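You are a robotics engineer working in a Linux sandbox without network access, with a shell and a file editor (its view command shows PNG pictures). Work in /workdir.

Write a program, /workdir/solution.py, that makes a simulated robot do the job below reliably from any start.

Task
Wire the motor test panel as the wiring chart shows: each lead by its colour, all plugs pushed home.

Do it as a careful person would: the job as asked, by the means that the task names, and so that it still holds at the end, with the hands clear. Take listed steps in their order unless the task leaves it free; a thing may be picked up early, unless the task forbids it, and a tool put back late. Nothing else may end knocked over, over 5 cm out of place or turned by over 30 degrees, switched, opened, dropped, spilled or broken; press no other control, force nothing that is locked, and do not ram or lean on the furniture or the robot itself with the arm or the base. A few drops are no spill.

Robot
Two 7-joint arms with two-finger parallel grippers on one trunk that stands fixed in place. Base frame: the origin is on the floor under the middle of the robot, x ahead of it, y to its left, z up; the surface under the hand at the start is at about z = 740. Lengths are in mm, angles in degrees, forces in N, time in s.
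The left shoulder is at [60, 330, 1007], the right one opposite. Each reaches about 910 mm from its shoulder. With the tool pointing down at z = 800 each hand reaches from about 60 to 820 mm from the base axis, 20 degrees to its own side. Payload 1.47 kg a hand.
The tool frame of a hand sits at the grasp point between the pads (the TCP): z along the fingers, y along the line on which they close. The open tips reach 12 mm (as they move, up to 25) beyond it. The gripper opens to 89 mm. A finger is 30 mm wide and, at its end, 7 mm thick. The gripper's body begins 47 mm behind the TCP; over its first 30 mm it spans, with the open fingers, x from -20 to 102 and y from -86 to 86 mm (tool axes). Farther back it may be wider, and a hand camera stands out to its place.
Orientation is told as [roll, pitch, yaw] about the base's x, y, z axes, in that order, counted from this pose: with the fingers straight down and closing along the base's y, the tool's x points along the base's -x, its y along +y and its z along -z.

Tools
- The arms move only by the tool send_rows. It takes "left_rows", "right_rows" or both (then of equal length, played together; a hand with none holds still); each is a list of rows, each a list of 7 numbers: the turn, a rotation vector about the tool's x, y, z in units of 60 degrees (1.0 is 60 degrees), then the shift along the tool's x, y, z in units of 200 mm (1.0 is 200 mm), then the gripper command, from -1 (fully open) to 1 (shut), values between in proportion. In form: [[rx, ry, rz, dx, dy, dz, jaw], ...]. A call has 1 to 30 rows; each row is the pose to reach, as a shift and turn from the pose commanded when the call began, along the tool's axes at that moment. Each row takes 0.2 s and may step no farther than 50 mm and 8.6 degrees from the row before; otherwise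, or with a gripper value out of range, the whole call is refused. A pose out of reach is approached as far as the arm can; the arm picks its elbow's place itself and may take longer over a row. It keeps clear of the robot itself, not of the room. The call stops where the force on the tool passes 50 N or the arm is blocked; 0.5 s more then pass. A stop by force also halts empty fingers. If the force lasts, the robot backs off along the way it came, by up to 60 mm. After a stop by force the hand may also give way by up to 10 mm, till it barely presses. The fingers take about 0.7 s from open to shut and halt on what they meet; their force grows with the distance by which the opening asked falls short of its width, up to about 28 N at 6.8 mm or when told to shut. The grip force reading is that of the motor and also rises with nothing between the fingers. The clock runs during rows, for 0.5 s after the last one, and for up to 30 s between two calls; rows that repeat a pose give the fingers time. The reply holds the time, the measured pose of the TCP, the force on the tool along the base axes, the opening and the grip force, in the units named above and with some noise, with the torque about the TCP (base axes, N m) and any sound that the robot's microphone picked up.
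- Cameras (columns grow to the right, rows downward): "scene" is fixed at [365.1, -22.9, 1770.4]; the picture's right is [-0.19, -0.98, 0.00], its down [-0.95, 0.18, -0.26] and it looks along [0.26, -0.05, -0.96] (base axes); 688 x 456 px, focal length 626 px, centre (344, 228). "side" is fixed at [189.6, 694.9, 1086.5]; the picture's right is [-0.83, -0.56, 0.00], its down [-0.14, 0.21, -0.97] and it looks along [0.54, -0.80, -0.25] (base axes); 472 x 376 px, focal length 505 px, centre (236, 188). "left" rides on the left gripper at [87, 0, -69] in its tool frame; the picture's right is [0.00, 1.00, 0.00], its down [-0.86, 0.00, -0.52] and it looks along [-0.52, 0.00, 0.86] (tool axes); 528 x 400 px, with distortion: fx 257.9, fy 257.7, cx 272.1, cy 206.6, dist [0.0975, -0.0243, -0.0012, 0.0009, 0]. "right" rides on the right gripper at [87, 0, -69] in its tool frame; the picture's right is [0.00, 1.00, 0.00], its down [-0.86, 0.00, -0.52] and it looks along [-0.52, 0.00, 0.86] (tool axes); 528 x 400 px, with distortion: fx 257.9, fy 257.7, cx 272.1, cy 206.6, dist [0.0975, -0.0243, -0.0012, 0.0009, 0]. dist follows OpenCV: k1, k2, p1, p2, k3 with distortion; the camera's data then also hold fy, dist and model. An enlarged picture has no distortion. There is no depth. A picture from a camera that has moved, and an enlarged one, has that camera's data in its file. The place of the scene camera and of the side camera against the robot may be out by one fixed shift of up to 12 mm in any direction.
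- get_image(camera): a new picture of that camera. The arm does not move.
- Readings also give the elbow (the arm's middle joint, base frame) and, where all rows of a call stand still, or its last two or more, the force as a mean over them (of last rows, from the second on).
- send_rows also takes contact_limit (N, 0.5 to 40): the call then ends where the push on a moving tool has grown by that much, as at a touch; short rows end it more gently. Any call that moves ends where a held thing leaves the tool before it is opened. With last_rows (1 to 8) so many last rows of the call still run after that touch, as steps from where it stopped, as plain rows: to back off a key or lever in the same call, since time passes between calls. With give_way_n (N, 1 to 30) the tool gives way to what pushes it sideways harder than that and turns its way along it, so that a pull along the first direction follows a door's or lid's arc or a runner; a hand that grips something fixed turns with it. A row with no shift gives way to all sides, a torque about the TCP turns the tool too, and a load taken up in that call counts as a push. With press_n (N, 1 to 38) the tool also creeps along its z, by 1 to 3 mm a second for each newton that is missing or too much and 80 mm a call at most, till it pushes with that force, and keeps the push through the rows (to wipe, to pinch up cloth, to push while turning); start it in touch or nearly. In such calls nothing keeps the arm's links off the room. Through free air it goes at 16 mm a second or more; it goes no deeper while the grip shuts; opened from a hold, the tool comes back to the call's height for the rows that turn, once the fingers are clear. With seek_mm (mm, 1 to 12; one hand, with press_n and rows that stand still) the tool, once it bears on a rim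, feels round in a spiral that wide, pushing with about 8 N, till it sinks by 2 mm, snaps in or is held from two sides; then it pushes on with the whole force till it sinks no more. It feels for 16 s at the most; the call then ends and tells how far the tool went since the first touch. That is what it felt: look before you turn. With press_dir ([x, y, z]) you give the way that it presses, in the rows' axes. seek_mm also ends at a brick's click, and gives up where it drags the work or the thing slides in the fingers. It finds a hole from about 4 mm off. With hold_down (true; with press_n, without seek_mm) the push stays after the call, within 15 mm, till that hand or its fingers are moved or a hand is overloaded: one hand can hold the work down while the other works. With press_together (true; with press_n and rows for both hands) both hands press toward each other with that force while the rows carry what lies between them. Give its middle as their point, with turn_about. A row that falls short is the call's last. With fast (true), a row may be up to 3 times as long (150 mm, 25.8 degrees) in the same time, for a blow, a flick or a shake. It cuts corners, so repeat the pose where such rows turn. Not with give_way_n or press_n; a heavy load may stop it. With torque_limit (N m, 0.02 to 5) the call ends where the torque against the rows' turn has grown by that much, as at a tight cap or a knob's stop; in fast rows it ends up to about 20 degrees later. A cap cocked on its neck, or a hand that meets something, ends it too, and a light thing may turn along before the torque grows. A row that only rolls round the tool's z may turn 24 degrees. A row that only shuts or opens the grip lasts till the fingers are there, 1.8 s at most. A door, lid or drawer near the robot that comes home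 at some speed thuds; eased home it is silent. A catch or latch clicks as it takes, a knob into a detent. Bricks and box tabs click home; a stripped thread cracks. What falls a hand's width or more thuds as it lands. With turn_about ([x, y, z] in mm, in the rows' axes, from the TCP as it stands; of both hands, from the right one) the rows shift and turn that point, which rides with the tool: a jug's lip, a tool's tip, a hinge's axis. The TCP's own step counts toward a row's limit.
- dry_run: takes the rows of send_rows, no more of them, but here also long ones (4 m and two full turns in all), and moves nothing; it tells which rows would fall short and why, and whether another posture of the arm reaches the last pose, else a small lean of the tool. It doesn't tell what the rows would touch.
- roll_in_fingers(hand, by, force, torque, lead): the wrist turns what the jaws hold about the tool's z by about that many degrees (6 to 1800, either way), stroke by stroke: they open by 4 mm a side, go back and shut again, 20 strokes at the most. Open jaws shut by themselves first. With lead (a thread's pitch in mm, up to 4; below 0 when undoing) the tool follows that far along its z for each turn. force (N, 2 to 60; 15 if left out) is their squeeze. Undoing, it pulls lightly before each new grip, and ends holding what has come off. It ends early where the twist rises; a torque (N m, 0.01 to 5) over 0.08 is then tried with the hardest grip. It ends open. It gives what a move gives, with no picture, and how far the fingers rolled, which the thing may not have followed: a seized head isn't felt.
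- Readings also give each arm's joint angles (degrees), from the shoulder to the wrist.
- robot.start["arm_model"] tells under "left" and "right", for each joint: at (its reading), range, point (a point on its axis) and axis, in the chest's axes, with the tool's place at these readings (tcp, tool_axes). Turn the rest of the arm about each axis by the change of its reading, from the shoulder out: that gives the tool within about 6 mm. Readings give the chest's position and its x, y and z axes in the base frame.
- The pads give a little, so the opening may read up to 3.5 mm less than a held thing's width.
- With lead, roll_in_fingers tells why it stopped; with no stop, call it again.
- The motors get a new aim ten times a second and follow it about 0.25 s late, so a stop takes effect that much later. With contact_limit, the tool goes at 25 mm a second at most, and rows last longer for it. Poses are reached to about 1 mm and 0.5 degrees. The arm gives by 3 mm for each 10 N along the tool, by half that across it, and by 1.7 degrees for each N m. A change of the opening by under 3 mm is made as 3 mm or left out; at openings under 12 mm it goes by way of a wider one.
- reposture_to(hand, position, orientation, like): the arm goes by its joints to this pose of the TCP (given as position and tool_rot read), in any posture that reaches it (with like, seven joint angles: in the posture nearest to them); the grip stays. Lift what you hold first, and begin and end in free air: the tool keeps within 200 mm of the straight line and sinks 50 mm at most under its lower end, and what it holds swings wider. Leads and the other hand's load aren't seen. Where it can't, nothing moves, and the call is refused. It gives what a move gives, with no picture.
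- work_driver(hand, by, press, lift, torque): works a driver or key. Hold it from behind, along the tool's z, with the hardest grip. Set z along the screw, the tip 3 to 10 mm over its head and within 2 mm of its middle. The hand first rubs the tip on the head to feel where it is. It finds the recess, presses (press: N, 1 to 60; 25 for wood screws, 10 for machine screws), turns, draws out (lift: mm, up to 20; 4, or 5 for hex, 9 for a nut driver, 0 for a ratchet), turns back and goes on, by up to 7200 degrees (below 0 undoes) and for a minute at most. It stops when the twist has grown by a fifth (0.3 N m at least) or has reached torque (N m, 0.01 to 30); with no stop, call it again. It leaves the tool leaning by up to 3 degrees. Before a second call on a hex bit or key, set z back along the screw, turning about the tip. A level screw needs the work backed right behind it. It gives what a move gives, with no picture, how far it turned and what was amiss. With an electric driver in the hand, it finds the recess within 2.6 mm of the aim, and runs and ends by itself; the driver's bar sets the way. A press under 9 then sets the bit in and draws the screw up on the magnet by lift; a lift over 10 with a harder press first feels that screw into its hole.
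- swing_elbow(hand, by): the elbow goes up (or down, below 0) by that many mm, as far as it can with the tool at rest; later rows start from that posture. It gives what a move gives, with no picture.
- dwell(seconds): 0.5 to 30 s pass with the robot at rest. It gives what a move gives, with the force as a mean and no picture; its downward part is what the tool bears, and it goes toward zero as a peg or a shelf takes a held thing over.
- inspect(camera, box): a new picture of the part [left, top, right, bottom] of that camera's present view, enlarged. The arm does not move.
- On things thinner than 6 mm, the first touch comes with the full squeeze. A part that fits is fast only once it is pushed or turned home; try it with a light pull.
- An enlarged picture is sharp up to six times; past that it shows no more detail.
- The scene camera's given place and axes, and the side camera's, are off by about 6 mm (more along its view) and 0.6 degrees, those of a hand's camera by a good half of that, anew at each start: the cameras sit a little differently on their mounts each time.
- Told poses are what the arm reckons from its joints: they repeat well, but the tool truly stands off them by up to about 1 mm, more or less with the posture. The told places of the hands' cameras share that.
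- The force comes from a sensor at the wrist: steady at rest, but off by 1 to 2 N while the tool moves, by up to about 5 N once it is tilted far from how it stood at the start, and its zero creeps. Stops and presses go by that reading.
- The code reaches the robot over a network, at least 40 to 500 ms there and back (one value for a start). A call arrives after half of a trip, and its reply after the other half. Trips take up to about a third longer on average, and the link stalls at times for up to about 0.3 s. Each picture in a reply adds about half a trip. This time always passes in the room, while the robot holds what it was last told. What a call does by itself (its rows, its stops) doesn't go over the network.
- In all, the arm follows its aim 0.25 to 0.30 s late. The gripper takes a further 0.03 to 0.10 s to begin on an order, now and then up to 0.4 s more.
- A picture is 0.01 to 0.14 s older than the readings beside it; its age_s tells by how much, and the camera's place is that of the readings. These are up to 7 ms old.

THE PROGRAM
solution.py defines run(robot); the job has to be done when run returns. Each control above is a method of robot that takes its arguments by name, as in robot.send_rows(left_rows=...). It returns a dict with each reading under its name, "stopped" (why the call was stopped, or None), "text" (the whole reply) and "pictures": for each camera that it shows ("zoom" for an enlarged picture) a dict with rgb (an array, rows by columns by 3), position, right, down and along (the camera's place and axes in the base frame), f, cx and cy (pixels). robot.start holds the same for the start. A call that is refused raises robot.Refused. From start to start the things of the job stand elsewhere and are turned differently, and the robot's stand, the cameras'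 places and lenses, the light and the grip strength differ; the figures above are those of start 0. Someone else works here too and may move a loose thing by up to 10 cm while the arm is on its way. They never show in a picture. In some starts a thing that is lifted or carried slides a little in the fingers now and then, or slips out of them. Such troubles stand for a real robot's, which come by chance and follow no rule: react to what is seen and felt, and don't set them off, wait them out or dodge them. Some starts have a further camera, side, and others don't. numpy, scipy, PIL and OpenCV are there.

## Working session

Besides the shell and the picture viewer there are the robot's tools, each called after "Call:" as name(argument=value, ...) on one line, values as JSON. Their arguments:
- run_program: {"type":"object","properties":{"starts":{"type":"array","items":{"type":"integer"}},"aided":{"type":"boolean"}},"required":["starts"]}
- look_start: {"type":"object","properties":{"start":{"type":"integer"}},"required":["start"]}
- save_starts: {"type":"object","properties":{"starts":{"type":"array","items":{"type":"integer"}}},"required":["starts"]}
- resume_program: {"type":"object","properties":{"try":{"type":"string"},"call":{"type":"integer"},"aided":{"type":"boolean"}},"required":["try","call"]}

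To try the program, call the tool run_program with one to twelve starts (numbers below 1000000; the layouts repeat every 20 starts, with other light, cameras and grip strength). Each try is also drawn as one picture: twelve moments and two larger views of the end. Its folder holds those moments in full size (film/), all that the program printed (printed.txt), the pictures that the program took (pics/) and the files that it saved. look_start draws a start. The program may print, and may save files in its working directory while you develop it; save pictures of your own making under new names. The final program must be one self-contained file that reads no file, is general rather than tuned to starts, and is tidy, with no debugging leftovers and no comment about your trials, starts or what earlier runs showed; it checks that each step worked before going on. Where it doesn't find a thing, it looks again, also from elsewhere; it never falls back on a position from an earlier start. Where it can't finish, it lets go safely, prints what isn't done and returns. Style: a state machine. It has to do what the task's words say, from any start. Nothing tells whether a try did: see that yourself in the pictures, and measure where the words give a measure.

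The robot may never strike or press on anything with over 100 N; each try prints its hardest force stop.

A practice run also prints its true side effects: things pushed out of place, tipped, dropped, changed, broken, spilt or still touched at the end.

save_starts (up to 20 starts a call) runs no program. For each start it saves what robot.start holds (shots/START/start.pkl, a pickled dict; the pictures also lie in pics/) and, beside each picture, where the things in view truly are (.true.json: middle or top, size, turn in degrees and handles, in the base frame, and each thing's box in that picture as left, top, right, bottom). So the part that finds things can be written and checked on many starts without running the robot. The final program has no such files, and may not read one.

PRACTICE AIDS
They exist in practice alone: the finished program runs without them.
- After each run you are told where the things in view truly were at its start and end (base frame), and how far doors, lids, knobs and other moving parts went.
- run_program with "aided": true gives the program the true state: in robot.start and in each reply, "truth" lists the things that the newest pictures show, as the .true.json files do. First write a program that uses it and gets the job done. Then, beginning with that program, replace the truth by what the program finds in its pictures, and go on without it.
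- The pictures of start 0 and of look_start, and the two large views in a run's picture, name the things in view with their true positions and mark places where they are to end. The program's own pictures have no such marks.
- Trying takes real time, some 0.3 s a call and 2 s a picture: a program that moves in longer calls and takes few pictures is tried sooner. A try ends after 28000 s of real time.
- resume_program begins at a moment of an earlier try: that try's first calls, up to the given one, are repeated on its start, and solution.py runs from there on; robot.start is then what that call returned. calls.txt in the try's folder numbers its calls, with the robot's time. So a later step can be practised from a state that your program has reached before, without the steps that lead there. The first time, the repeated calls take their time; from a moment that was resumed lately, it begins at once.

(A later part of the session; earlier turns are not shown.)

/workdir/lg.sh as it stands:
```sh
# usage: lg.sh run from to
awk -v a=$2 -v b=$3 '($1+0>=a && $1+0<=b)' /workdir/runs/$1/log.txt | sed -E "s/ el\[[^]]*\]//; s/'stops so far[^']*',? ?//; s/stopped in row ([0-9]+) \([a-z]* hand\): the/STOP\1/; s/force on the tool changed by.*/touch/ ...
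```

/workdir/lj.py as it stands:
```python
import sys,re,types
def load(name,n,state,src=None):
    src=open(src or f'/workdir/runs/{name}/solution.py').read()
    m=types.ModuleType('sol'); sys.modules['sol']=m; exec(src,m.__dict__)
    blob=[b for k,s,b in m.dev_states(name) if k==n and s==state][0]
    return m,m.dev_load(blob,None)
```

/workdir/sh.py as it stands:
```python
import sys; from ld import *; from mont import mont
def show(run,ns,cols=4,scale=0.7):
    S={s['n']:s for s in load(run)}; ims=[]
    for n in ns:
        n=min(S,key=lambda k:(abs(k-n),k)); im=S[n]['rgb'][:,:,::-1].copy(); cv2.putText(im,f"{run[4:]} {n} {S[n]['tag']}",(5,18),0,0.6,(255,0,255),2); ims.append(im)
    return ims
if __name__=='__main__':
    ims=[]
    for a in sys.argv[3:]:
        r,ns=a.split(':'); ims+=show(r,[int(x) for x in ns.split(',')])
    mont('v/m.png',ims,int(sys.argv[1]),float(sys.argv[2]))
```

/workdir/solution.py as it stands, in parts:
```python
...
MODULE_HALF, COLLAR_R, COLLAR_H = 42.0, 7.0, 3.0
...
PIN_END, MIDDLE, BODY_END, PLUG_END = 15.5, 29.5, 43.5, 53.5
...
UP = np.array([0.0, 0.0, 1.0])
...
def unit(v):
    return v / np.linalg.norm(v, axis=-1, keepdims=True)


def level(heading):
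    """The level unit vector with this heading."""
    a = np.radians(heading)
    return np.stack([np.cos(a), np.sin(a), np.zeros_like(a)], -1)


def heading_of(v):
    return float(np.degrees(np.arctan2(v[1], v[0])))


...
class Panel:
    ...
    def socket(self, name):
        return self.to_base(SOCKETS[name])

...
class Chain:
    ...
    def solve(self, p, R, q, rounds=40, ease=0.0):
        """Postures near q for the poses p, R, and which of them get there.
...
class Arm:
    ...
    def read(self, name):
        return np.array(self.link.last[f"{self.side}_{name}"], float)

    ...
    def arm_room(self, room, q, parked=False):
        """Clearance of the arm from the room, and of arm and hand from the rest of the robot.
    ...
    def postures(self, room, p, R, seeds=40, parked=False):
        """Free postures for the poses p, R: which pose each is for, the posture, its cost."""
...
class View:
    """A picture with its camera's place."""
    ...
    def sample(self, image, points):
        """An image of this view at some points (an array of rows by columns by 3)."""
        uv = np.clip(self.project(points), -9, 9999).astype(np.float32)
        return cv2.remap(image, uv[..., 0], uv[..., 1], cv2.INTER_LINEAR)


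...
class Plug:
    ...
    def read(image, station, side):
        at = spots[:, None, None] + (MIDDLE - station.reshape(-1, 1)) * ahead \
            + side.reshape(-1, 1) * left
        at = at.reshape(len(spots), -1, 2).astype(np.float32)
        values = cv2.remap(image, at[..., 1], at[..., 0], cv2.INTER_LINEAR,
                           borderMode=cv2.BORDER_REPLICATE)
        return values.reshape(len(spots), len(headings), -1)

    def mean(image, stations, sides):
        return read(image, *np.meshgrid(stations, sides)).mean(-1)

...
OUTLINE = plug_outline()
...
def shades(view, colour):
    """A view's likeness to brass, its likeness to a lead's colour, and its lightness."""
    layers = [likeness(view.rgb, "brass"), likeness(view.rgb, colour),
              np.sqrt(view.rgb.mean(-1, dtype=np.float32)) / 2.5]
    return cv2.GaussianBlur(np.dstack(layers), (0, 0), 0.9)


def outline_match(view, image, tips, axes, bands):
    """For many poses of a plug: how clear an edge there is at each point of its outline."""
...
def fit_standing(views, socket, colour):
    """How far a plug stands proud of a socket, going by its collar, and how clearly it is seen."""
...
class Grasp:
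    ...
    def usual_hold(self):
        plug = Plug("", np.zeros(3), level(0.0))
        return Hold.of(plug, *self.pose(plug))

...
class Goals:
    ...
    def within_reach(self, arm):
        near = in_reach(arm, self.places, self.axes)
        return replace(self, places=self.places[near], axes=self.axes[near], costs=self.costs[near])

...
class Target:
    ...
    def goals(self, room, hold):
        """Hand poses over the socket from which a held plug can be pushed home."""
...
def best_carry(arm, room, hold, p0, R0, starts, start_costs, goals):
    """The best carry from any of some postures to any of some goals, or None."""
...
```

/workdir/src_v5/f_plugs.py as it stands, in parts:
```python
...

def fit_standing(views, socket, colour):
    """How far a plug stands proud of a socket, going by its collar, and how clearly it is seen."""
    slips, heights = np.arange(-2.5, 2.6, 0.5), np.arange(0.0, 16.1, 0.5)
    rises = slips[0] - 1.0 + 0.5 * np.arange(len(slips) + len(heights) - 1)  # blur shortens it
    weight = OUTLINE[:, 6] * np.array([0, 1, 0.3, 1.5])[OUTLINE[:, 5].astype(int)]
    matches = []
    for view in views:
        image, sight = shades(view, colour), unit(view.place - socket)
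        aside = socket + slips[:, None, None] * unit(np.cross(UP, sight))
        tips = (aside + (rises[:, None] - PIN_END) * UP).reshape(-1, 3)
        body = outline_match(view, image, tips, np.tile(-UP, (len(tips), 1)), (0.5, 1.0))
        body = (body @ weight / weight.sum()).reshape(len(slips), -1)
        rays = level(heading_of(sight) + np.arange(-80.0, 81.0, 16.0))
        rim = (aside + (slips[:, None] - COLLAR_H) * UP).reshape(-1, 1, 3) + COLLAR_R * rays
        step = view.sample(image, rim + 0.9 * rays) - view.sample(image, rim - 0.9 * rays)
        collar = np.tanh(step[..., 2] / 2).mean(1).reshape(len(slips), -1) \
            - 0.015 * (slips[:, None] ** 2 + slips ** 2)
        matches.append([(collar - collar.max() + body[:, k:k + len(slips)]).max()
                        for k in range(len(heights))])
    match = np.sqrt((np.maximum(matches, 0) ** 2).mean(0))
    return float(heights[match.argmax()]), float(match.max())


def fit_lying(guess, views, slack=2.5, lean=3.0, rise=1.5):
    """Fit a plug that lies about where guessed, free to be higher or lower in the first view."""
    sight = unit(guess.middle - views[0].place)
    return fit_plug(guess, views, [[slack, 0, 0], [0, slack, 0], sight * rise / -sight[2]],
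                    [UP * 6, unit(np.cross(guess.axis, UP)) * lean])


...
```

```bash
cd /workdir && awk '/#881 /,/#990 /' runs/024_start14/notes.txt | cut -c1-200; sh lg.sh 024_start14 934 990 200 | sed -E 's/ q\[[^]]*\]//'
```

```text
-- 1576s #881 CHOOSE green [2872]
-- 1576s #881 FIND green [2872]
   spot 0.89 fit 0.86 at [ 429.8 -132.7  748.9] h-153 p-17 err [-0.2  0.3 -0.1] tilt 74
-- 1587s #892 PLAN green [2885]
   plan left Grasp(angle=55, station=29.5, flipped=False, gap=26.0, cost=0.8) cost 2.1 (0.0) [ 432.3 -131.4  749.8] -153 -> None MOTOR IN None
-- 1587s #892 TAKE green [2885]
   refit 0.86 moved [-0.1  0.3 -0.1] pitch -17 -17 bed -0.1 views 2 at [ 429.7 -132.3  748.8] h-153 p-17 err [-0.3  0.7 -0.2] tilt 74
   ground: touched True off 1.0 nominal 8.1
   down: short 0.1 off [-0.1 -0.   0.1]
   gap 12.2
   hold 0.82 moved [0.  0.4 0. ] free 0.82 [0.1 0.4 1.5] a52 at [ 429.5 -131.6  794.7] h-153 p-17 err [-0.5  0.4  0.7] tilt 74
-- 1623s #909 CARRY green [2921]
   carry cost 1.2 to heading 165 top 969
-- 1640s #914 ENTER green [2963]
   hold 0.75 moved [ 0.5 -0.2  0. ] free 0.75 [ 0.6 -0.2  1. ] a52 at [539.6  40.9 881.7] h44 p-90 err [-0.4 -0.1 -0.3] tilt 1
   hole from 0: [0. 0. 0.]
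   collar: touched True at 1.5 abs 786.0 F [-1.7  0.5  0.7]
   stir free True radii 11..11
   probe 0.0 0.0: at [-0.1 -0.2 -3. ] F [-0.  -0.   0.4]
   probe 0.0 0.0: at [-0.3 -0.  -5.7] F [-0.3  0.   0.6]
-- 1667s #929 PUSH green [3060]
   push 11.9 F [-0.6  0.6  4.9]
-- 1672s #933 SEAT green [3070]
   neck gap 6.5 at 7.7 F [-0.  -0.5 -0.1]
      * 942 heard: snap
      * 943 stopped in row 4 (left hand): the force on the tool passed its limit at 50 N (the readings are from after the 
   seat: pressed -0.3 F [-2.2  1.9 25.7] eased -0.3 gap 7.9
   proud felt -0.3 seen 3.5 match 0.87 snapped True at [540.   41.6 796.5] h-180 p-90 err [ 0.   0.6 -2.5] tilt 1
-- 1701s #954 PULL green [3143]
   pull -16.9 F [-0.9 -1.6  0.2] gap 9.7
   pull -16.7 F [ 0.1 -2.7 -3.9] gap 9.4
-- 1710s #959 SEAT green [3152]
   neck gap 2.9 at 10.2 F [ 0.1 -0.2  0.9]
   neck gap 6.5 at 5.8 F [ 0.1 -0.   0.4]
      * 973 stopped in row 3 (left hand): the force on the tool passed its limit at 54 N (the readings are from after the 
   seat: pressed -1.1 F [-2.   1.2 26.5] eased -0.5 gap 6.8
   proud felt -0.5 seen 2.5 match 0.79 snapped True at [540.   41.6 796.5] h-180 p-90 err [ 0.   0.6 -0.5] tilt 0
-- 1746s #986 RELEASE green [3244]
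   released at [540.   41.6 796.5] h-180 p-90 err [ 0.   0.6 -0.5] tilt 0
-- 1759s #990 CHOOSE green [3255]
934 t=1673.2 send l [515.1, 48.3, 813.8] [-0.1, -54.6, -14.8] F[-1.5 0.6 -0.1] g22.7 
935 t=1675.8 send l [529.6, 44.4, 849.3] [-0.1, -54.7, -14.7] F[-1.8 0.8 -0.8] g22.7 
936 t=1677.1 send l [529.5, 44.1, 849.2] [-0.2, -54.7, -14.7] F[-1.8 0.2 -0.9] g6.5 
937 t=1678.5 send l [530.1, 43.9, 849.1] [-0.1, -54.9, -14.7] F[-2.8 1. 4. ] g6.5 
938 t=1679.9 send l [530.5, 43.7, 848.5] [-0.2, -55.2, -14.7] F[-4.5 2. 10. ] g6.5 
939 t=1681.3 send l [530.0, 43.8, 847.1] [-0.4, -55.6, -14.4] F[-3.5 1.6 12.3] g6.5 
940 t=1682.8 send l [529.7, 43.8, 845.5] [-0.4, -55.7, -14.4] F[-4.3 2.1 15.5] g6.5 
941 t=1684.2 send l [529.5, 43.8, 845.4] [-0.4, -56.1, -14.4] F[-5.1 2.7 20.2] g6.5 
942 t=1685.6 send l [530.2, 43.5, 842.8] [-0.7, -56.4, -14.2] F[-3. 1.3 20.4] g7.2 ['heard: snap']
943 t=1686.8 send l [529.9, 43.5, 841.2] [-0.5, -56.7, -14.4] F[-8.4 1. 30.9] g7.9 ['STOP4 force on the tool passed its limit at 50 N (the readings are from after the ']
944 t=1688.0 send l [530.2, 43.7, 841.7] [-0.6, -56.7, -14.3] F[-3.7 1.8 -0.6] g7.9 []
945 t=1689.5 send l [530.4, 43.7, 841.7] [-0.7, -57.1, -14.2] F[-4.9 2.9 3.5] g7.9 []
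946 t=1690.9 send l [530.2, 43.8, 841.6] [-0.8, -57.5, -14.1] F[-4.5 3.2 8.6] g7.9 []
947 t=1692.3 send l [530.1, 43.8, 841.6] [-0.9, -57.9, -14.0] F[-5. 3.7 12.7] g7.9 []
948 t=1693.8 send l [530.1, 43.8, 841.4] [-1.2, -58.3, -13.8] F[-6.4 3.7 18.3] g7.9 []
949 t=1695.2 send l [530.1, 43.9, 840.8] [-1.5, -58.5, -13.4] F[-4.4 2.7 20.7] g7.9 []
950 t=1696.6 send l [530.4, 43.6, 840.3] [-1.6, -58.9, -13.3] F[-4. 2.6 24.9] g7.9 []
951 t=1698.0 send l [529.1, 44.3, 840.4] [-1.5, -58.4, -13.5] F[ 0.5 -0.2 12.5] g7.9 []
952 t=1699.5 send l [528.6, 44.6, 840.6] [-1.1, -57.7, -13.9] F[ 2.6 -1.9 1.9] g7.9 []
953 t=1701.2 send l [528.6, 44.6, 840.8] [-1.1, -57.7, -13.9] F[-1.7 0.9 -0.5] g22.7 []
954 inspect 'left', 'box': [176, 120, 378, 272]} [SEAT]
955 t=1703.9 send l [511.7, 51.3, 808.8] [-0.7, -56.8, -14.2] F[-1.8 0.8 -0.5] g22.7 {cl: 5} []
956 t=1705.2 send l [510.9, 49.9, 809.0] [-0.8, -56.8, -14.4] F[-2.7 -0.9 -0.6] g9.7 []
957 t=1706.4 send l [510.2, 50.2, 809.4] [-0.7, -56.3, -14.5] F[-1.7 -1.9 -4.7] g9.4 []
958 t=1708.0 send l [510.2, 50.2, 809.4] [-0.7, -56.3, -14.5] F[-1.8 0.6 -0.7] g22.7 []
959 t=1709.5 send l [517.8, 48.0, 816.2] [-0.8, -56.7, -13.9] F[-1.9 0.8 -0.7] g22.7 {cl: 5} []
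960 t=1710.5 send l [517.7, 48.0, 816.2] [-0.8, -56.7, -13.9] F[-1.9 0.8 -0.8] g22.7 []
961 t=1713.1 send l [530.6, 45.0, 850.6] [-0.8, -56.7, -13.9] F[-2. 0.9 -1.4] g22.7 []
962 t=1714.3 send l [530.9, 44.5, 851.3] [-0.8, -56.8, -13.9] F[-1.7 0.6 0.1] g2.9 []
963 t=1715.6 send l [530.5, 44.7, 850.8] [-0.8, -56.8, -13.9] F[-2. 0.9 -0.6] g22.7 []
964 t=1716.8 send l [530.8, 44.7, 846.8] [-0.8, -56.8, -13.9] F[-1.6 0.8 -0.6] g22.7 []
965 t=1718.0 send l [530.8, 44.6, 846.9] [-0.8, -56.8, -13.9] F[-1.8 0.7 -0.4] g6.5 []
966 t=1719.5 send l [531.2, 44.4, 846.8] [-0.9, -57.1, -13.8] F[-3. 1.5 4.3] g6.5 []
967 t=1720.9 send l [531.4, 43.9, 847.0] [-1.0, -57.4, -13.7] F[-4. 2. 8.7] g6.5 []
968 t=1722.3 send l [531.5, 43.6, 846.8] [-1.3, -57.8, -13.5] F[-4.5 1.9 14.1] g6.5 []
969 t=1723.8 send l [531.3, 43.9, 845.9] [-1.4, -58.1, -13.3] F[-4.4 1.5 17. ] g6.5 []
970 t=1725.2 send l [531.3, 43.6, 845.1] [-1.5, -58.4, -13.3] F[-4.2 1.5 20.2] g6.5 []
971 t=1726.6 send l [531.8, 43.5, 844.3] [-1.6, -58.8, -13.1] F[-4.9 2.2 25.3] g6.5 []
972 t=1728.0 send l [531.6, 43.7, 839.9] [-1.8, -58.8, -12.9] F[-0. -0.2 18.8] g7.2 []
973 t=1729.2 send l [534.0, 42.9, 840.4] [-1.9, -59.1, -12.9] F[-2.8 0. -0.7] g6.8 ['STOP3 force on the tool passed its limit at 54 N (the readings are from after the ']
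974 t=1730.4 send l [534.5, 42.8, 841.1] [-1.8, -59.2, -12.9] F[-2.8 0.5 -0.7] g6.8 []
975 t=1731.8 send l [535.0, 42.4, 841.1] [-1.9, -59.5, -12.8] F[-3.9 1.8 3.8] g6.8 []
976 t=1733.2 send l [535.0, 42.3, 841.1] [-2.0, -59.9, -12.7] F[-4.4 2.5 8.8] g6.8 []
977 t=1734.7 send l [534.9, 42.4, 840.9] [-2.1, -60.2, -12.6] F[-4.8 3.1 13.8] g6.8 []
978 t=1736.1 send l [534.8, 42.4, 840.8] [-2.3, -60.5, -12.4] F[-4.6 3.2 17.8] g6.8 []
979 t=1737.5 send l [535.0, 42.6, 840.6] [-2.7, -60.9, -12.1] F[-5.7 3.1 23.6] g6.8 []
980 t=1739.0 send l [534.9, 42.6, 839.0] [-2.7, -61.2, -12.0] F[-2.9 1.3 23.2] g6.8 []
981 t=1740.4 send l [534.8, 42.5, 839.0] [-2.8, -61.3, -12.0] F[-3.9 2. 25.7] g6.8 []
982 t=1741.8 send l [533.3, 43.5, 839.1] [-2.6, -60.7, -12.2] F[ 0.3 -0.7 13.1] g6.8 []
983 t=1743.2 send l [532.7, 43.9, 839.0] [-2.4, -60.2, -12.4] F[ 2.6 -2.3 3.3] g6.8 []
984 t=1744.5 send l [533.0, 43.7, 839.9] [-2.1, -59.8, -12.7] F[ 1. -1.6 2.1] g6.8 []
985 t=1746.1 send l [532.9, 43.8, 840.1] [-2.1, -59.9, -12.8] F[-1.9 0.9 -0.4] g22.7 []
986 inspect 'left', 'box': [171, 115, 384, 276]} [SEAT]
987 t=1748.5 send l [510.1, 51.0, 849.1] [-1.9, -59.5, -13.0] F[-2.1 1.1 -0.7] g22.7 {cl: 4.5} []
988 t=1753.8 send l [472.6, 61.1, 942.1] [-0.9, -41.5, -13.4] F[-1.5 0. -0.9] g22.7 {cl: 4.5} []
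989 t=1758.8 send l [459.2, 64.4, 1036.8] [0.0, -0.1, -14.0] F[-0.9 -0.1 -0.6] g22.7 {cl: 4.5} []
990 get_image 'scene'} [RELEASE]
```

```bash
cd /workdir && grep -n "inspect.*SEAT" runs/024_start29/log.txt | tail -2 | cut -c1-60; grep -n "inspect.*SEAT" runs/024_start15/log.txt | head -2 | cut -c1-60; python3 sh.py 2 1.0 024_start14:954,986 024_start29:760 024_start15:191
```

```text
760:760 inspect {'camera': 'right', 'box': [167, 117, 361, 2
830:830 inspect {'camera': 'left', 'box': [173, 144, 365, 28
111:111 inspect {'camera': 'right', 'box': [185, 130, 365, 2
191:191 inspect {'camera': 'left', 'box': [197, 142, 375, 27
```

View /workdir/v/m.png

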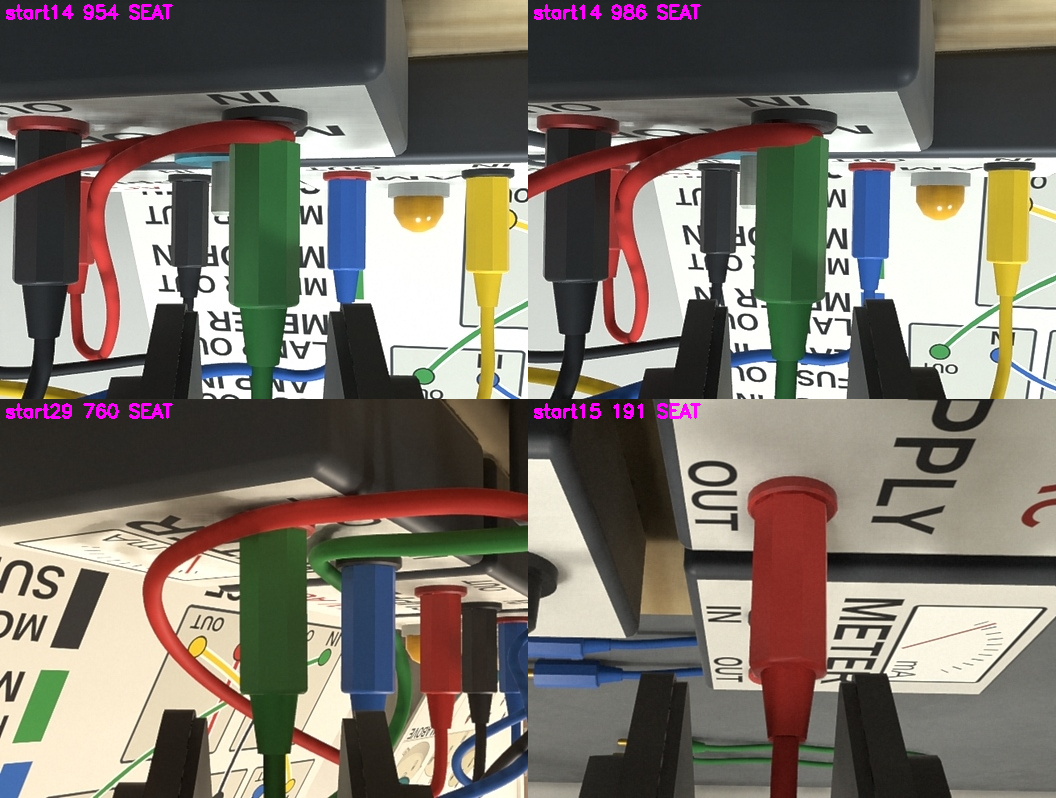

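```bash
cd /workdir && cat ld.py && cat > an5.py <<'EOF'
import lj,re,glob,os,sys,pickle
from ld import load
rows=[]
for name in sorted(os.path.basename(p) for pre in sys.argv[1:] for p in glob.glob(f'runs/{pre}_*')):
    S={s['n']:s for s in load(name) if s['tag']=='SEAT'}
    for n,st in [(int(x),s) for x,s in re.findall(r'#(\d+) (RELEASE|PULL)',open(f'runs/{name}/notes.txt').read())]:
        if n not in S: continue
        m,job=lj.load(name,n,st,'solution.py'); globals().update({k:v for k,v in m.__dict__.items() if not k.startswith('__')})
        s=S[n]; view=View(s,job.arm.mount); col=job.lead.colour; socket=job.hole
        T=[t for t in s['truth'] or [] if t['name']==col+' plug']; t=min(T,key=lambda t:np.linalg.norm(socket-t['centre']))
        image,sight=shades(view,col),unit(view.place-socket)
        slips=np.arange(-2.5,2.6,0.25); rises=np.arange(-4,8,0.25)
        weight = OUTLINE[:, 6] * np.array([0, 1, 0.3, 1.5])[OUTLINE[:, 5].astype(int)]
        aside = socket + slips[:, None, None] * unit(np.cross(UP, sight))
        tips = (aside + (rises[:, None] - PIN_END) * UP).reshape(-1, 3)
        body = outline_match(view, image, tips, np.tile(-UP, (len(tips), 1)), (0.3, 0.6))
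        body = (body @ weight / weight.sum()).reshape(len(slips), -1)
        i,j=np.unravel_index(body.argmax(),body.shape)
        seen,match=fit_standing([view],socket,col)
        rows.append((name,n,col,job.socket,t['centre'][2],slips[i],rises[j],body.max(),seen,match,socket[2],job.panel.origin[2],np.degrees(np.arccos(sight[2]))))
pickle.dump(rows,open('an5.pk','wb'))
import numpy as np
A=np.array([r[4:] for r in rows]); ok=A[:,0]<796.5
print('n',ok.sum(),'rise',A[ok,2].mean(),A[ok,2].std(),np.percentile(A[ok,2],[0,2,10,50,90,98,100]),'slip',A[ok,1].std())
print('seen',np.unique(A[ok,4],return_counts=True))
for r in rows:
    if r[4]>796.5 or abs(r[6]-A[ok,2].mean())>1.0 or r[8]>0.7: print(*[x if isinstance(x,str) else round(float(x),2) for x in r])
EOF
python3 an5.py 024
```

```text
import pickle,cv2,numpy as np
def load(run):
    out=[]
    with open(f'/workdir/runs/{run}/shots.pk','rb') as f:
        while True:
            try: p=pickle.load(f)
            except EOFError: break
            p['rgb']=np.ascontiguousarray(cv2.imdecode(np.frombuffer(p.pop('png'),np.uint8),1)[:,:,::-1]); out.append(p)
    return out
n 119 rise -0.4726890756302521 0.48375925931510094 [-1.5 -1.5 -1.2 -0.5  0.   0.2  0.8] slip 0.6239106741683045
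seen (array([0. , 0.5, 1. , 2.5]), array([59, 56,  3,  1]))
024_start14 954.0 green MOTOR IN 799.0 -0.25 1.5 0.8 3.5 0.87 785.49 784.49 81.21
024_start14 986.0 green MOTOR IN 797.0 0.25 0.25 0.74 2.5 0.79 785.49 784.49 83.16
024_start15 191.0 red SUPPLY OUT 796.0 0.75 0.25 0.66 1.0 0.67 784.37 784.61 60.57
024_start16 368.0 black SUPPLY IN 796.0 0.25 -1.5 0.75 0.0 0.76 785.29 784.69 61.82
024_start18 372.0 black SUPPLY IN 796.0 1.0 -1.5 0.69 0.0 0.62 785.67 784.97 61.51
024_start21 862.0 green METER OUT 796.0 -0.5 -0.5 0.73 1.0 0.79 784.42 784.17 58.42
024_start27 290.0 black MOTOR OUT 796.0 -0.25 0.75 0.91 0.5 0.91 783.38 783.93 79.18
024_start27 515.0 blue METER IN 796.0 -0.5 -1.5 0.74 0.0 0.86 784.91 783.93 70.41
024_start29 267.0 black MOTOR OUT 796.0 0.0 -0.25 0.87 1.0 0.87 784.24 783.57 79.74
024_start29 760.0 green METER OUT 796.0 -1.5 -0.25 0.64 2.5 0.71 783.35 783.57 77.7
024_start6 331.0 black SUPPLY IN 796.0 0.5 -1.5 0.69 0.0 0.62 784.36 784.77 58.46
```

```bash
cd /workdir && awk '/#245 /,/#311 /' runs/024_start14/notes.txt | cut -c1-200; echo; awk '/#777 /,/#837 /' runs/024_start17/notes.txt | cut -c1-200; echo;  awk '/#785 /,/#921 /' runs/024_start19/notes.txt | cut -c1-200 | head -40; sh lg.sh 024_start27 436 447 330
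```

```text
-- 398s #245 CHOOSE black [635]
-- 398s #245 FIND black [635]
   spot 0.85 fit 0.78 at [519.5 279.8 745.5] h145 p-0 err [ 1.5 -0.2 -0.5] tilt 90
   spot 0.78 fit 0.83 at [441.4 100.5 745.5] h-162 p0 err [ 0.4  0.5 -0.5] tilt 90
-- 401s #253 PLAN black [639]
   plan left Grasp(angle=35, station=29.5, flipped=False, gap=26.0, cost=0.0) cost 5.0 (3.2) [444.3 101.4 745.5] -162 -> None MOTOR OUT (array([315.9, 268.6, 745.5]), 130)
-- 401s #253 TAKE black [643]
   refit 0.81 moved [-1.4  0.6  0. ] pitch 0 -0 bed -1.0 views 2 at [440.  101.1 745.5] h-162 p-0 err [-1.   1.1 -0.5] tilt 90
   ground: touched True off 0.3 nominal 0.8
   down: short -0.1 off [-0.8  0.2 -0.1]
   gap 11.5
   hold 0.76 moved [ 0.1  1.1 -0. ] free 0.77 [-0.4  1.  -1.6] a35 at [439.4 102.3 790.5] h-163 p0 err [-0.6  0.3  0.5] tilt 90
-- 424s #266 CARRY black [663]
   carry cost 5.0 to heading 45 top 1197
-- 472s #276 ENTER black [760]
   hold 0.56 moved [-0.7 -0.5  0. ] free 0.78 [-2.5 -0.7 -8. ] a51 at [539.4   0.5 838.3] h23 p-90 err [ 0.4 -0.5  0.3] tilt 1
   hole from 0: [0. 0. 0.]
   collar: touched True at -2.3 abs 782.2 F [-0.2  0.6 -0.5]
   collar: touched True at -2.3 abs 782.2 F [ 0.   1.2 -1.4]
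   stir free True radii 11..11
   probe 0.0 0.0: at [ 0.5  0.1 -2.1] F [-0.1  0.2  0.4]
   probe 0.0 0.0: at [ 0.6  0.1 -2.2] F [-0.8  1.8  5.2]
   probe 0.0 0.0: at [ 0.9  0.1 -2.3] F [-0.1  1.7  8. ]
   probe 0.0 0.0: at [ 2.9  1.1 -4. ] F [ 1.   3.3 11.1]
   probe 0.0 0.0: at [ 4.7  3.  -6. ] F [ 2.8  3.5 11.9]
-- 507s #297 PUSH black [862]
   push 11.8 F [-1.5  0.5 14.3]
-- 512s #301 SEAT black [882]
   neck gap 0.0 at 9.8 F [-0.1  0.2  0.1]
-- 518s #307 LET_GO black [903]
-- 533s #311 CHOOSE black [913]

-- 1473s #777 CHOOSE green [2312]
-- 1473s #777 FIND green [2312]
   spot 0.90 fit 0.86 at [ 622.2 -352.6  744.9] h-118 p-0 err [-0.8 -0.6 -1.1] tilt 90
   spot 0.86 fit 0.85 at [ 502.4 -232.1  744.9] h-159 p0 err [-0.6 -1.1 -1.1] tilt 90
-- 1476s #785 PLAN green [2318]
   plan right Grasp(angle=55, station=29.5, flipped=False, gap=26.0, cost=0.8) cost 7.6 (3.5) [ 623.6 -350.   744.9] -118 -> None METER OUT (array([ 360.9, -165.2,  744.9]), -160)
-- 1476s #785 TAKE green [2324]
   refit 0.86 moved [-0.1 -0.3  0. ] pitch -0 0 bed -1.7 views 2 at [ 622.  -352.9  744.9] h-119 p0 err [-1.  -0.9 -1.1] tilt 90
   ground: touched True off 1.0 nominal 0.8
   down: short 0.1 off [-0.  -0.3  0.1]
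   gap 11.6
   hold 0.83 moved [-0.2  0.4 -0. ] free 0.83 [-0.1  0.4 -0.1] a53 at [ 622.8 -353.4  790.8] h-119 p-0 err [-1.2 -1.4  0.8] tilt 90
-- 1509s #800 CARRY green [2349]
   carry None
   carry None
   carry None
   carry cost 8.0 to heading -120 top 1190
-- 1564s #813 ENTER green [2452]
   hold 0.83 moved [-0.  -0.1  0. ] free 0.83 [ 0.1 -0.1  1.2] a52 at [689.8 -44.7 881.9] h-27 p-90 err [-0.2 -0.7 -1.1] tilt 1
   hole from 1: [-0.1  0.1  0.1]
   enter failed [-2.2  1.   0.3] None
-- 1566s #819 PUT_BACK green [2460]
-- 1619s #831 LET_GO green [2580]
   let go at [ 622.7 -353.2  745.9] h-118 p-0 err [-1.3 -1.2 -0.1] tilt 90
-- 1639s #837 CHOOSE green [2610]

-- 1444s #785 CHOOSE green [2387]
-- 1444s #785 FIND green [2387]
   spot 0.83 fit 0.80 at [ 604.8 -168.1  745.5] h118 p0 err [-0.2 -0.1 -0.5] tilt 90
   spot 0.81 fit 0.83 at [ 525.4 -323.4  745.5] h171 p-0 err [ 0.4  0.6 -0.5] tilt 90
-- 1447s #793 PLAN green [2394]
   plan right Grasp(angle=55, station=29.5, flipped=False, gap=26.0, cost=0.8) cost 7.0 (2.7) [ 606.2 -170.8  745.5] 118 -> None METER OUT (array([ 296.5, -106.9,  745.5]), -170)
-- 1447s #793 TAKE green [2402]
   refit 0.80 moved [0.3 0.3 0. ] pitch 0 -0 bed -0.7 views 2 at [ 605.  -167.9  745.5] h118 p-0 err [-0.   0.1 -0.5] tilt 90
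   ground: touched True off 0.8 nominal 0.8
   down: short 0.0 off [-0.2  0.2  0. ]
   gap 11.6
   hold 0.78 moved [ 0.1  0.6 -0.1] free 0.78 [ 0.1  0.5 -1.2] a57 at [ 606.  -167.8  791.2] h118 p-0 err [1.  0.2 0.2] tilt 92
-- 1481s #809 CARRY green [2436]
   carry cost 5.7 to heading -74 top 1191
-- 1530s #818 ENTER green [2550]
   hold 0.81 moved [ 0.1 -0.1 -0.1] free 0.80 [ 0.  -0.1  0.3] a56 at [640.9 -45.5 882.6] h-3 p-90 err [-0.1 -0.5 -0.4] tilt 5
   hole from 0: [0. 0. 0.]
   collar: touched True at 2.8 abs 787.2 F [0.6 0.  1.4]
   collar: touched True at 0.2 abs 784.7 F [-0.1 -0.1  0.4]
   stir free True radii 11..11
   probe 0.0 0.0: at [-0.3 -0.5 -0.2] F [-0.4  0.2  0.5]
   probe 0.0 0.0: at [-0.4 -0.6 -0.2] F [-2.1 -0.6  5.2]
   probe 0.0 0.0: at [-0.3 -0.5 -0.1] F [-1.  -0.1  7.8]
   probe 2.6 0.0: at [ 0.4 -1.8 -0.1] F [0.  0.4 0.4]
   probe 2.6 0.0: at [ 0.4 -1.9 -0.1] F [-1.7 -0.5  5.2]
   probe 2.6 0.0: at [ 0.6 -1.8 -0. ] F [-2.5 -0.8  8.4]
   probe -2.6 -0.0: at [-0.6  2.9 -1.2] F [-0.1  0.1  0.4]
   probe -2.6 -0.0: at [-0.7  3.  -1.2] F [-1.9 -0.5  5.2]
   probe -2.6 -0.0: at [-0.6  3.  -1.2] F [-3.  -0.8  8.5]
   probe 5.2 0.0: at [ 1.4 -5.2 -0.1] F [0.1 0.1 0.3]
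   probe 5.2 0.0: at [ 1.4 -5.2 -0.1] F [-1.4 -0.8  5.1]
   probe 5.2 0.0: at [ 1.5 -5.2 -0.2] F [-2.4 -1.2  8.2]
   probe -5.2 -0.0: at [-1.   4.6 -0.2] F [-0.2 -0.4  0.6]
   probe -5.2 -0.0: at [-1.1  4.7 -0.2] F [-1.6 -1.   5.1]
   probe -5.2 -0.0: at [-1.1  4.7 -0.2] F [-0.5 -0.5  7.9]
   probe 1.3 2.0: at [-1.6 -2.  -0.1] F [-0.1  0.3  0.5]
   probe 1.3 2.0: at [-1.6 -2.  -0.1] F [-1.7 -0.4  5.3]
   probe 1.3 2.0: at [-1.5 -2.  -0.1] F [-2.7 -0.8  8.6]
   probe -1.3 -2.0: at [ 1.5  1.3 -0.1] F [-0.8 -0.6  3.5]
   probe -1.3 -2.0: at [ 1.5  1.5 -0.1] F [-1.8 -2.1  8.4]
436 t=780.0 send l [679.6, 153.7, 838.9] [-0.2, -55.4, -44.8] F[ 0.8 -2.1 2.9] g6.2 q[ 128 -71 -116 108 -104 6 -152] 
437 t=781.2 send l [679.5, 153.7, 838.9] [-0.2, -55.3, -44.7] F[ 1.2 -2.4 1.4] g6.2 q[ 128 -71 -116 108 -104 6 -153] 
438 t=782.4 send l [679.3, 154.4, 838.6] [-0.2, -54.8, -44.7] F[-0.4 -1. -0.3] g22.6 q[ 128 -70 -116 108 -102 6 -154] 
439 inspect 'left', 'box': [182, 132, 372, 275]} [SEAT]
440 t=784.5 send l [664.6, 168.8, 853.0] [-0.3, -54.8, -44.7] F[-0.7 -1. -0.8] g22.6 q[ 125 -66 -116 112 -100 4 -154] {cl: 4.5} 
441 t=789.0 send l [630.1, 203.6, 917.4] [-0.2, -54.8, -44.7] F[-0.5 -0.8 -0.8] g22.6 q[ 109 -61 -105 125 -81 8 -171] {cl: 4.5} 
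442 get_image 'scene'} [RELEASE]
443 t=790.9 repo l [605.5, 269.5, 915.1] [-25.1, -10.0, 18.1] F[-0.7 -0.7 -1.2] g22.6 q[ 105 -48 -96 120 -43 41 -135] like_err 0 
444 t=792.4 repo l [472.9, 218.7, 979.7] [-0.1, 31.0, 60.2] F[-1. 0. -1.] g22.6 q[ 101 -36 -86 116 -6 74 -100] like_err 1 
445 t=794.0 send l [473.0, 218.5, 979.9] [0.0, 31.0, 60.1] F[-0.9 -0.4 -0.9] g88.9 q[ 101 -36 -86 116 -6 75 -100] 
446 inspect 'left', 'box': [0, 0, 285, 216]} [FIND]
447 inspect 'left', 'box': [243, 0, 528, 216]} [FIND]
```

```bash
cd /workdir && python3 - <<'EOF'
s=open('src/f_plugs.py').read()
a=s.index('def fit_standing'); b=s.index('def fit_lying')
s=s[:a]+'''def fit_standing(views, socket, colour, play=2.5):
    """How far a plug stands proud of a socket, going by its collar, and how clearly it is seen.

    The collar may be seen higher or lower than the socket's given place by play."""
    slips, lifts = np.arange(-2.5, 2.6, 0.5), np.arange(-play, play + 0.1, 0.5)
    heights = np.arange(0.0, 16.1, 0.5)
    rises = lifts[0] - 1.0 + 0.5 * np.arange(len(lifts) + len(heights) - 1)  # blur shortens it
    weight = OUTLINE[:, 6] * np.array([0, 1, 0.3, 1.5])[OUTLINE[:, 5].astype(int)]
    matches = []
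    for view in views:
        image, sight = shades(view, colour), unit(view.place - socket)
        aside = socket + slips[:, None, None] * unit(np.cross(UP, sight))
        tips = (aside + (rises[:, None] - PIN_END) * UP).reshape(-1, 3)
        body = outline_match(view, image, tips, np.tile(-UP, (len(tips), 1)), (0.5, 1.0))
        body = (body @ weight / weight.sum()).reshape(len(slips), -1)
        rays = level(heading_of(sight) + np.arange(-80.0, 81.0, 16.0))
        rim = (aside + (lifts[:, None] - COLLAR_H) * UP).reshape(-1, 1, 3) + COLLAR_R * rays
        step = view.sample(image, rim + 0.9 * rays) - view.sample(image, rim - 0.9 * rays)
        collar = np.tanh(step[..., 2] / 2).mean(1).reshape(len(slips), -1) \\
            - 0.015 * (slips[:, None] ** 2 + lifts ** 2)
        matches.append([(collar - collar.max() + body[:, k:k + len(lifts)]).max()
                        for k in range(len(heights))])
    match = np.sqrt((np.maximum(matches, 0) ** 2).mean(0))
    return float(heights[match.argmax()]), float(match.max())


'''+s[b:]
open('src/f_plugs.py','w').write(s)
s=open('an5.py').read()
s=s.replace("socket=job.hole","socket=job.panel.socket(job.socket)").replace("fit_standing([view],socket,col)","fit_standing([view],socket,col,1.0)")
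open('an5.py','w').write(s)
EOF
sh mk.sh; python3 an5.py 024
cat > k10.py <<'EOF'
import lj
m,job=lj.load('024_start27',442,'CHOOSE','solution.py'); globals().update({k:v for k,v in m.__dict__.items() if not k.startswith('__')})
arm=job.arm; p,R=arm.pose; print(np.degrees(arm.joints),arm.arm_room(job.room,arm.joints), np.degrees(arm.chain.low),np.degrees(arm.chain.high))
for goal in (p-25*R[:,2],p+15*UP,p+90*UP):
    q=arm.joints
    for s in np.linspace(0,1,4)[1:]:
        q,r=arm.chain.solve(p+s*(goal-p),R,q,4); print('   ',np.degrees(q),r,arm.arm_room(job.room,q))
m,job=lj.load('024_start17',800,'CARRY','solution.py'); globals().update({k:v for k,v in m.__dict__.items() if not k.startswith('__')})
arm=job.arm; w=job.course.way
print(np.degrees(arm.joints)); print(np.degrees(w.postures[::4]))
for t in job.targets[:4]:
    g=t.goals(job.room,job.hold).within_reach(arm); print(t.socket,t.cost,len(g.places))
    for st in (arm.joints,w.postures[0]):
        way=best_carry(arm,job.room,job.hold,*arm.pose,st[None],np.zeros(1),g); print('  ',way and way.cost)
    h=job.course.grasp.usual_hold(); print(h,job.hold)
    g=t.goals(job.room,h).within_reach(arm); way=best_carry(arm,job.room,h,*arm.pose,st[None],np.zeros(1),g); print('  usual',way and way.cost, [heading_of(a[:,0]) for a in g.axes])
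EOF
python3 k10.py
```

```text
n 119 rise -0.36764705882352944 0.5912736656586639 [-2.2 -1.8 -1.  -0.2  0.2  0.5  1.5] slip 0.7654212186596585
seen (array([0. , 0.5, 1. , 1.5]), array([59, 56,  3,  1]))
024_start10 348.0 black SUPPLY IN 796.0 0.5 -1.75 0.79 0.0 0.82 784.45 784.45 60.52
024_start14 421.0 black MOTOR OUT 796.0 0.0 -1.5 0.59 0.5 0.6 784.49 784.49 60.21
024_start14 954.0 green MOTOR IN 799.0 -0.25 2.5 0.8 3.5 0.87 784.49 784.49 80.74
024_start14 986.0 green MOTOR IN 797.0 0.25 1.25 0.74 2.5 0.79 784.49 784.49 82.66
024_start15 191.0 red SUPPLY OUT 796.0 0.5 0.25 0.66 1.0 0.65 784.61 784.61 60.89
024_start16 229.0 red FUSE IN 796.0 -0.5 -1.5 0.77 0.0 0.85 784.69 784.69 63.52
024_start16 446.0 blue METER IN 796.0 -0.25 -1.75 0.71 0.5 0.74 784.69 784.69 61.65
024_start18 129.0 red FUSE IN 796.0 1.0 -1.75 0.71 0.0 0.76 784.97 784.97 60.09
024_start21 115.0 red SUPPLY OUT 796.0 0.0 1.5 0.57 0.5 0.64 784.17 784.17 59.17
024_start29 760.0 green METER OUT 796.0 -1.5 -0.5 0.64 1.5 0.68 783.57 783.57 77.8
024_start3 283.0 black MOTOR OUT 796.0 -1.0 0.5 0.87 1.0 0.85 784.15 784.15 77.38
024_start6 110.0 red FUSE IN 796.0 1.25 -1.25 0.71 1.0 0.77 784.77 784.77 59.29
024_start6 331.0 black SUPPLY IN 796.0 1.0 -2.25 0.69 0.0 0.68 784.77 784.77 58.74
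[ 109.4  -60.9 -105.1  125.2  -80.7    7.5 -170.9] [100.9] [-175. -116. -175.   -3. -175.  -95. -175.] [175. 118. 175. 181. 175. 178. 175.]
    [[ 105.5  -70.   -99.2  125.9  -87.7   16.5 -169.3]] [False] [88.2]
    [[ 103.1  -76.2  -95.5  127.2  -91.    22.9 -169.3]] [False] [81.7]
    [[ 101.6  -71.   -96.4  128.3  -87.9   18.7 -169.3]] [False] [82.5]
    [[ 107.5  -67.1 -100.9  124.9  -85.7   13.9 -169.3]] [ True] [95.1]
    [[ 106.4  -71.4  -98.   124.9  -87.8   18.6 -169.3]] [ True] [89.9]
    [[ 105.7  -75.3  -95.3  125.   -89.7   22.9 -169.3]] [ True] [85.8]
    [[ 104.9  -77.2  -92.1  124.9  -89.6   26.4 -169.3]] [False] [86.7]
    [[ 104.1  -77.4  -87.6  124.9  -86.8   30.3 -169.3]] [False] [95.1]
    [[ 105.   -82.6  -81.   124.2  -87.2   38.9 -169.3]] [False] [88.6]
[  5.   46.7   7.1  76.3 -32.1  83.1 140.9]
[[  2.3  47.   11.1  76.3 -34.4  83.8 141.7]
 [  6.9  39.1   5.8  69.9 -29.7  95.2 133.9]
 [ 10.2  17.3   6.3  75.  -21.9 106.8 132. ]
 [  5.6 -15.    5.7  93.6   3.8  99.4 130.7]
 [ -4.6 -49.3   5.1 131.5  36.1  79.7 118.1]
 [-10.2 -60.    4.9 154.8  58.6  69.4  98.8]
 [-12.1 -29.7  20.1 147.9  78.3  50.4  78.8]
 [-12.1  10.6  29.9 122.4  82.7  30.3  66.2]
 [ -2.2  29.8  22.9 105.2  80.   25.8  64.7]]
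METER OUT 3.539961342433061 6
   None
   6.8145898748146525
Hold(tip=array([19.1,  0. , 42.9]), axis=array([0.8, 0. , 0.6])) Hold(tip=array([18.5,  0.4, 42.7]), axis=array([0.8, 0. , 0.6]))
  usual 6.802592359600411 [-165.00000000000003, -149.99999999999997, -135.0, -120.00000000000001, -105.0, -90.00000000000001]
METER OUT 3.987750217429855 6
   None
   None
Hold(tip=array([19.1,  0. , 42.9]), axis=array([0.8, 0. , 0.6])) Hold(tip=array([18.5,  0.4, 42.7]), axis=array([0.8, 0. , 0.6]))
  usual None [-165.00000000000003, -149.99999999999997, -135.0, -120.00000000000001, -105.0, -90.00000000000001]
MOTOR IN 4.845393222897806 4
   None
   15.422286189965241
Hold(tip=array([19.1,  0. , 42.9]), axis=array([0.8, 0. , 0.6])) Hold(tip=array([18.5,  0.4, 42.7]), axis=array([0.8, 0. , 0.6]))
  usual 15.282727821024434 [150.0, 165.0, 180.0, -165.00000000000003]
METER OUT 5.423001201419135 6
   7.9870333467591434
   8.619862889400318
Hold(tip=array([19.1,  0. , 42.9]), axis=array([0.8, 0. , 0.6])) Hold(tip=array([18.5,  0.4, 42.7]), axis=array([0.8, 0. , 0.6]))
  usual 8.610443955803985 [-165.00000000000003, -149.99999999999997, -135.0, -120.00000000000001, -105.0, -90.00000000000001]
```

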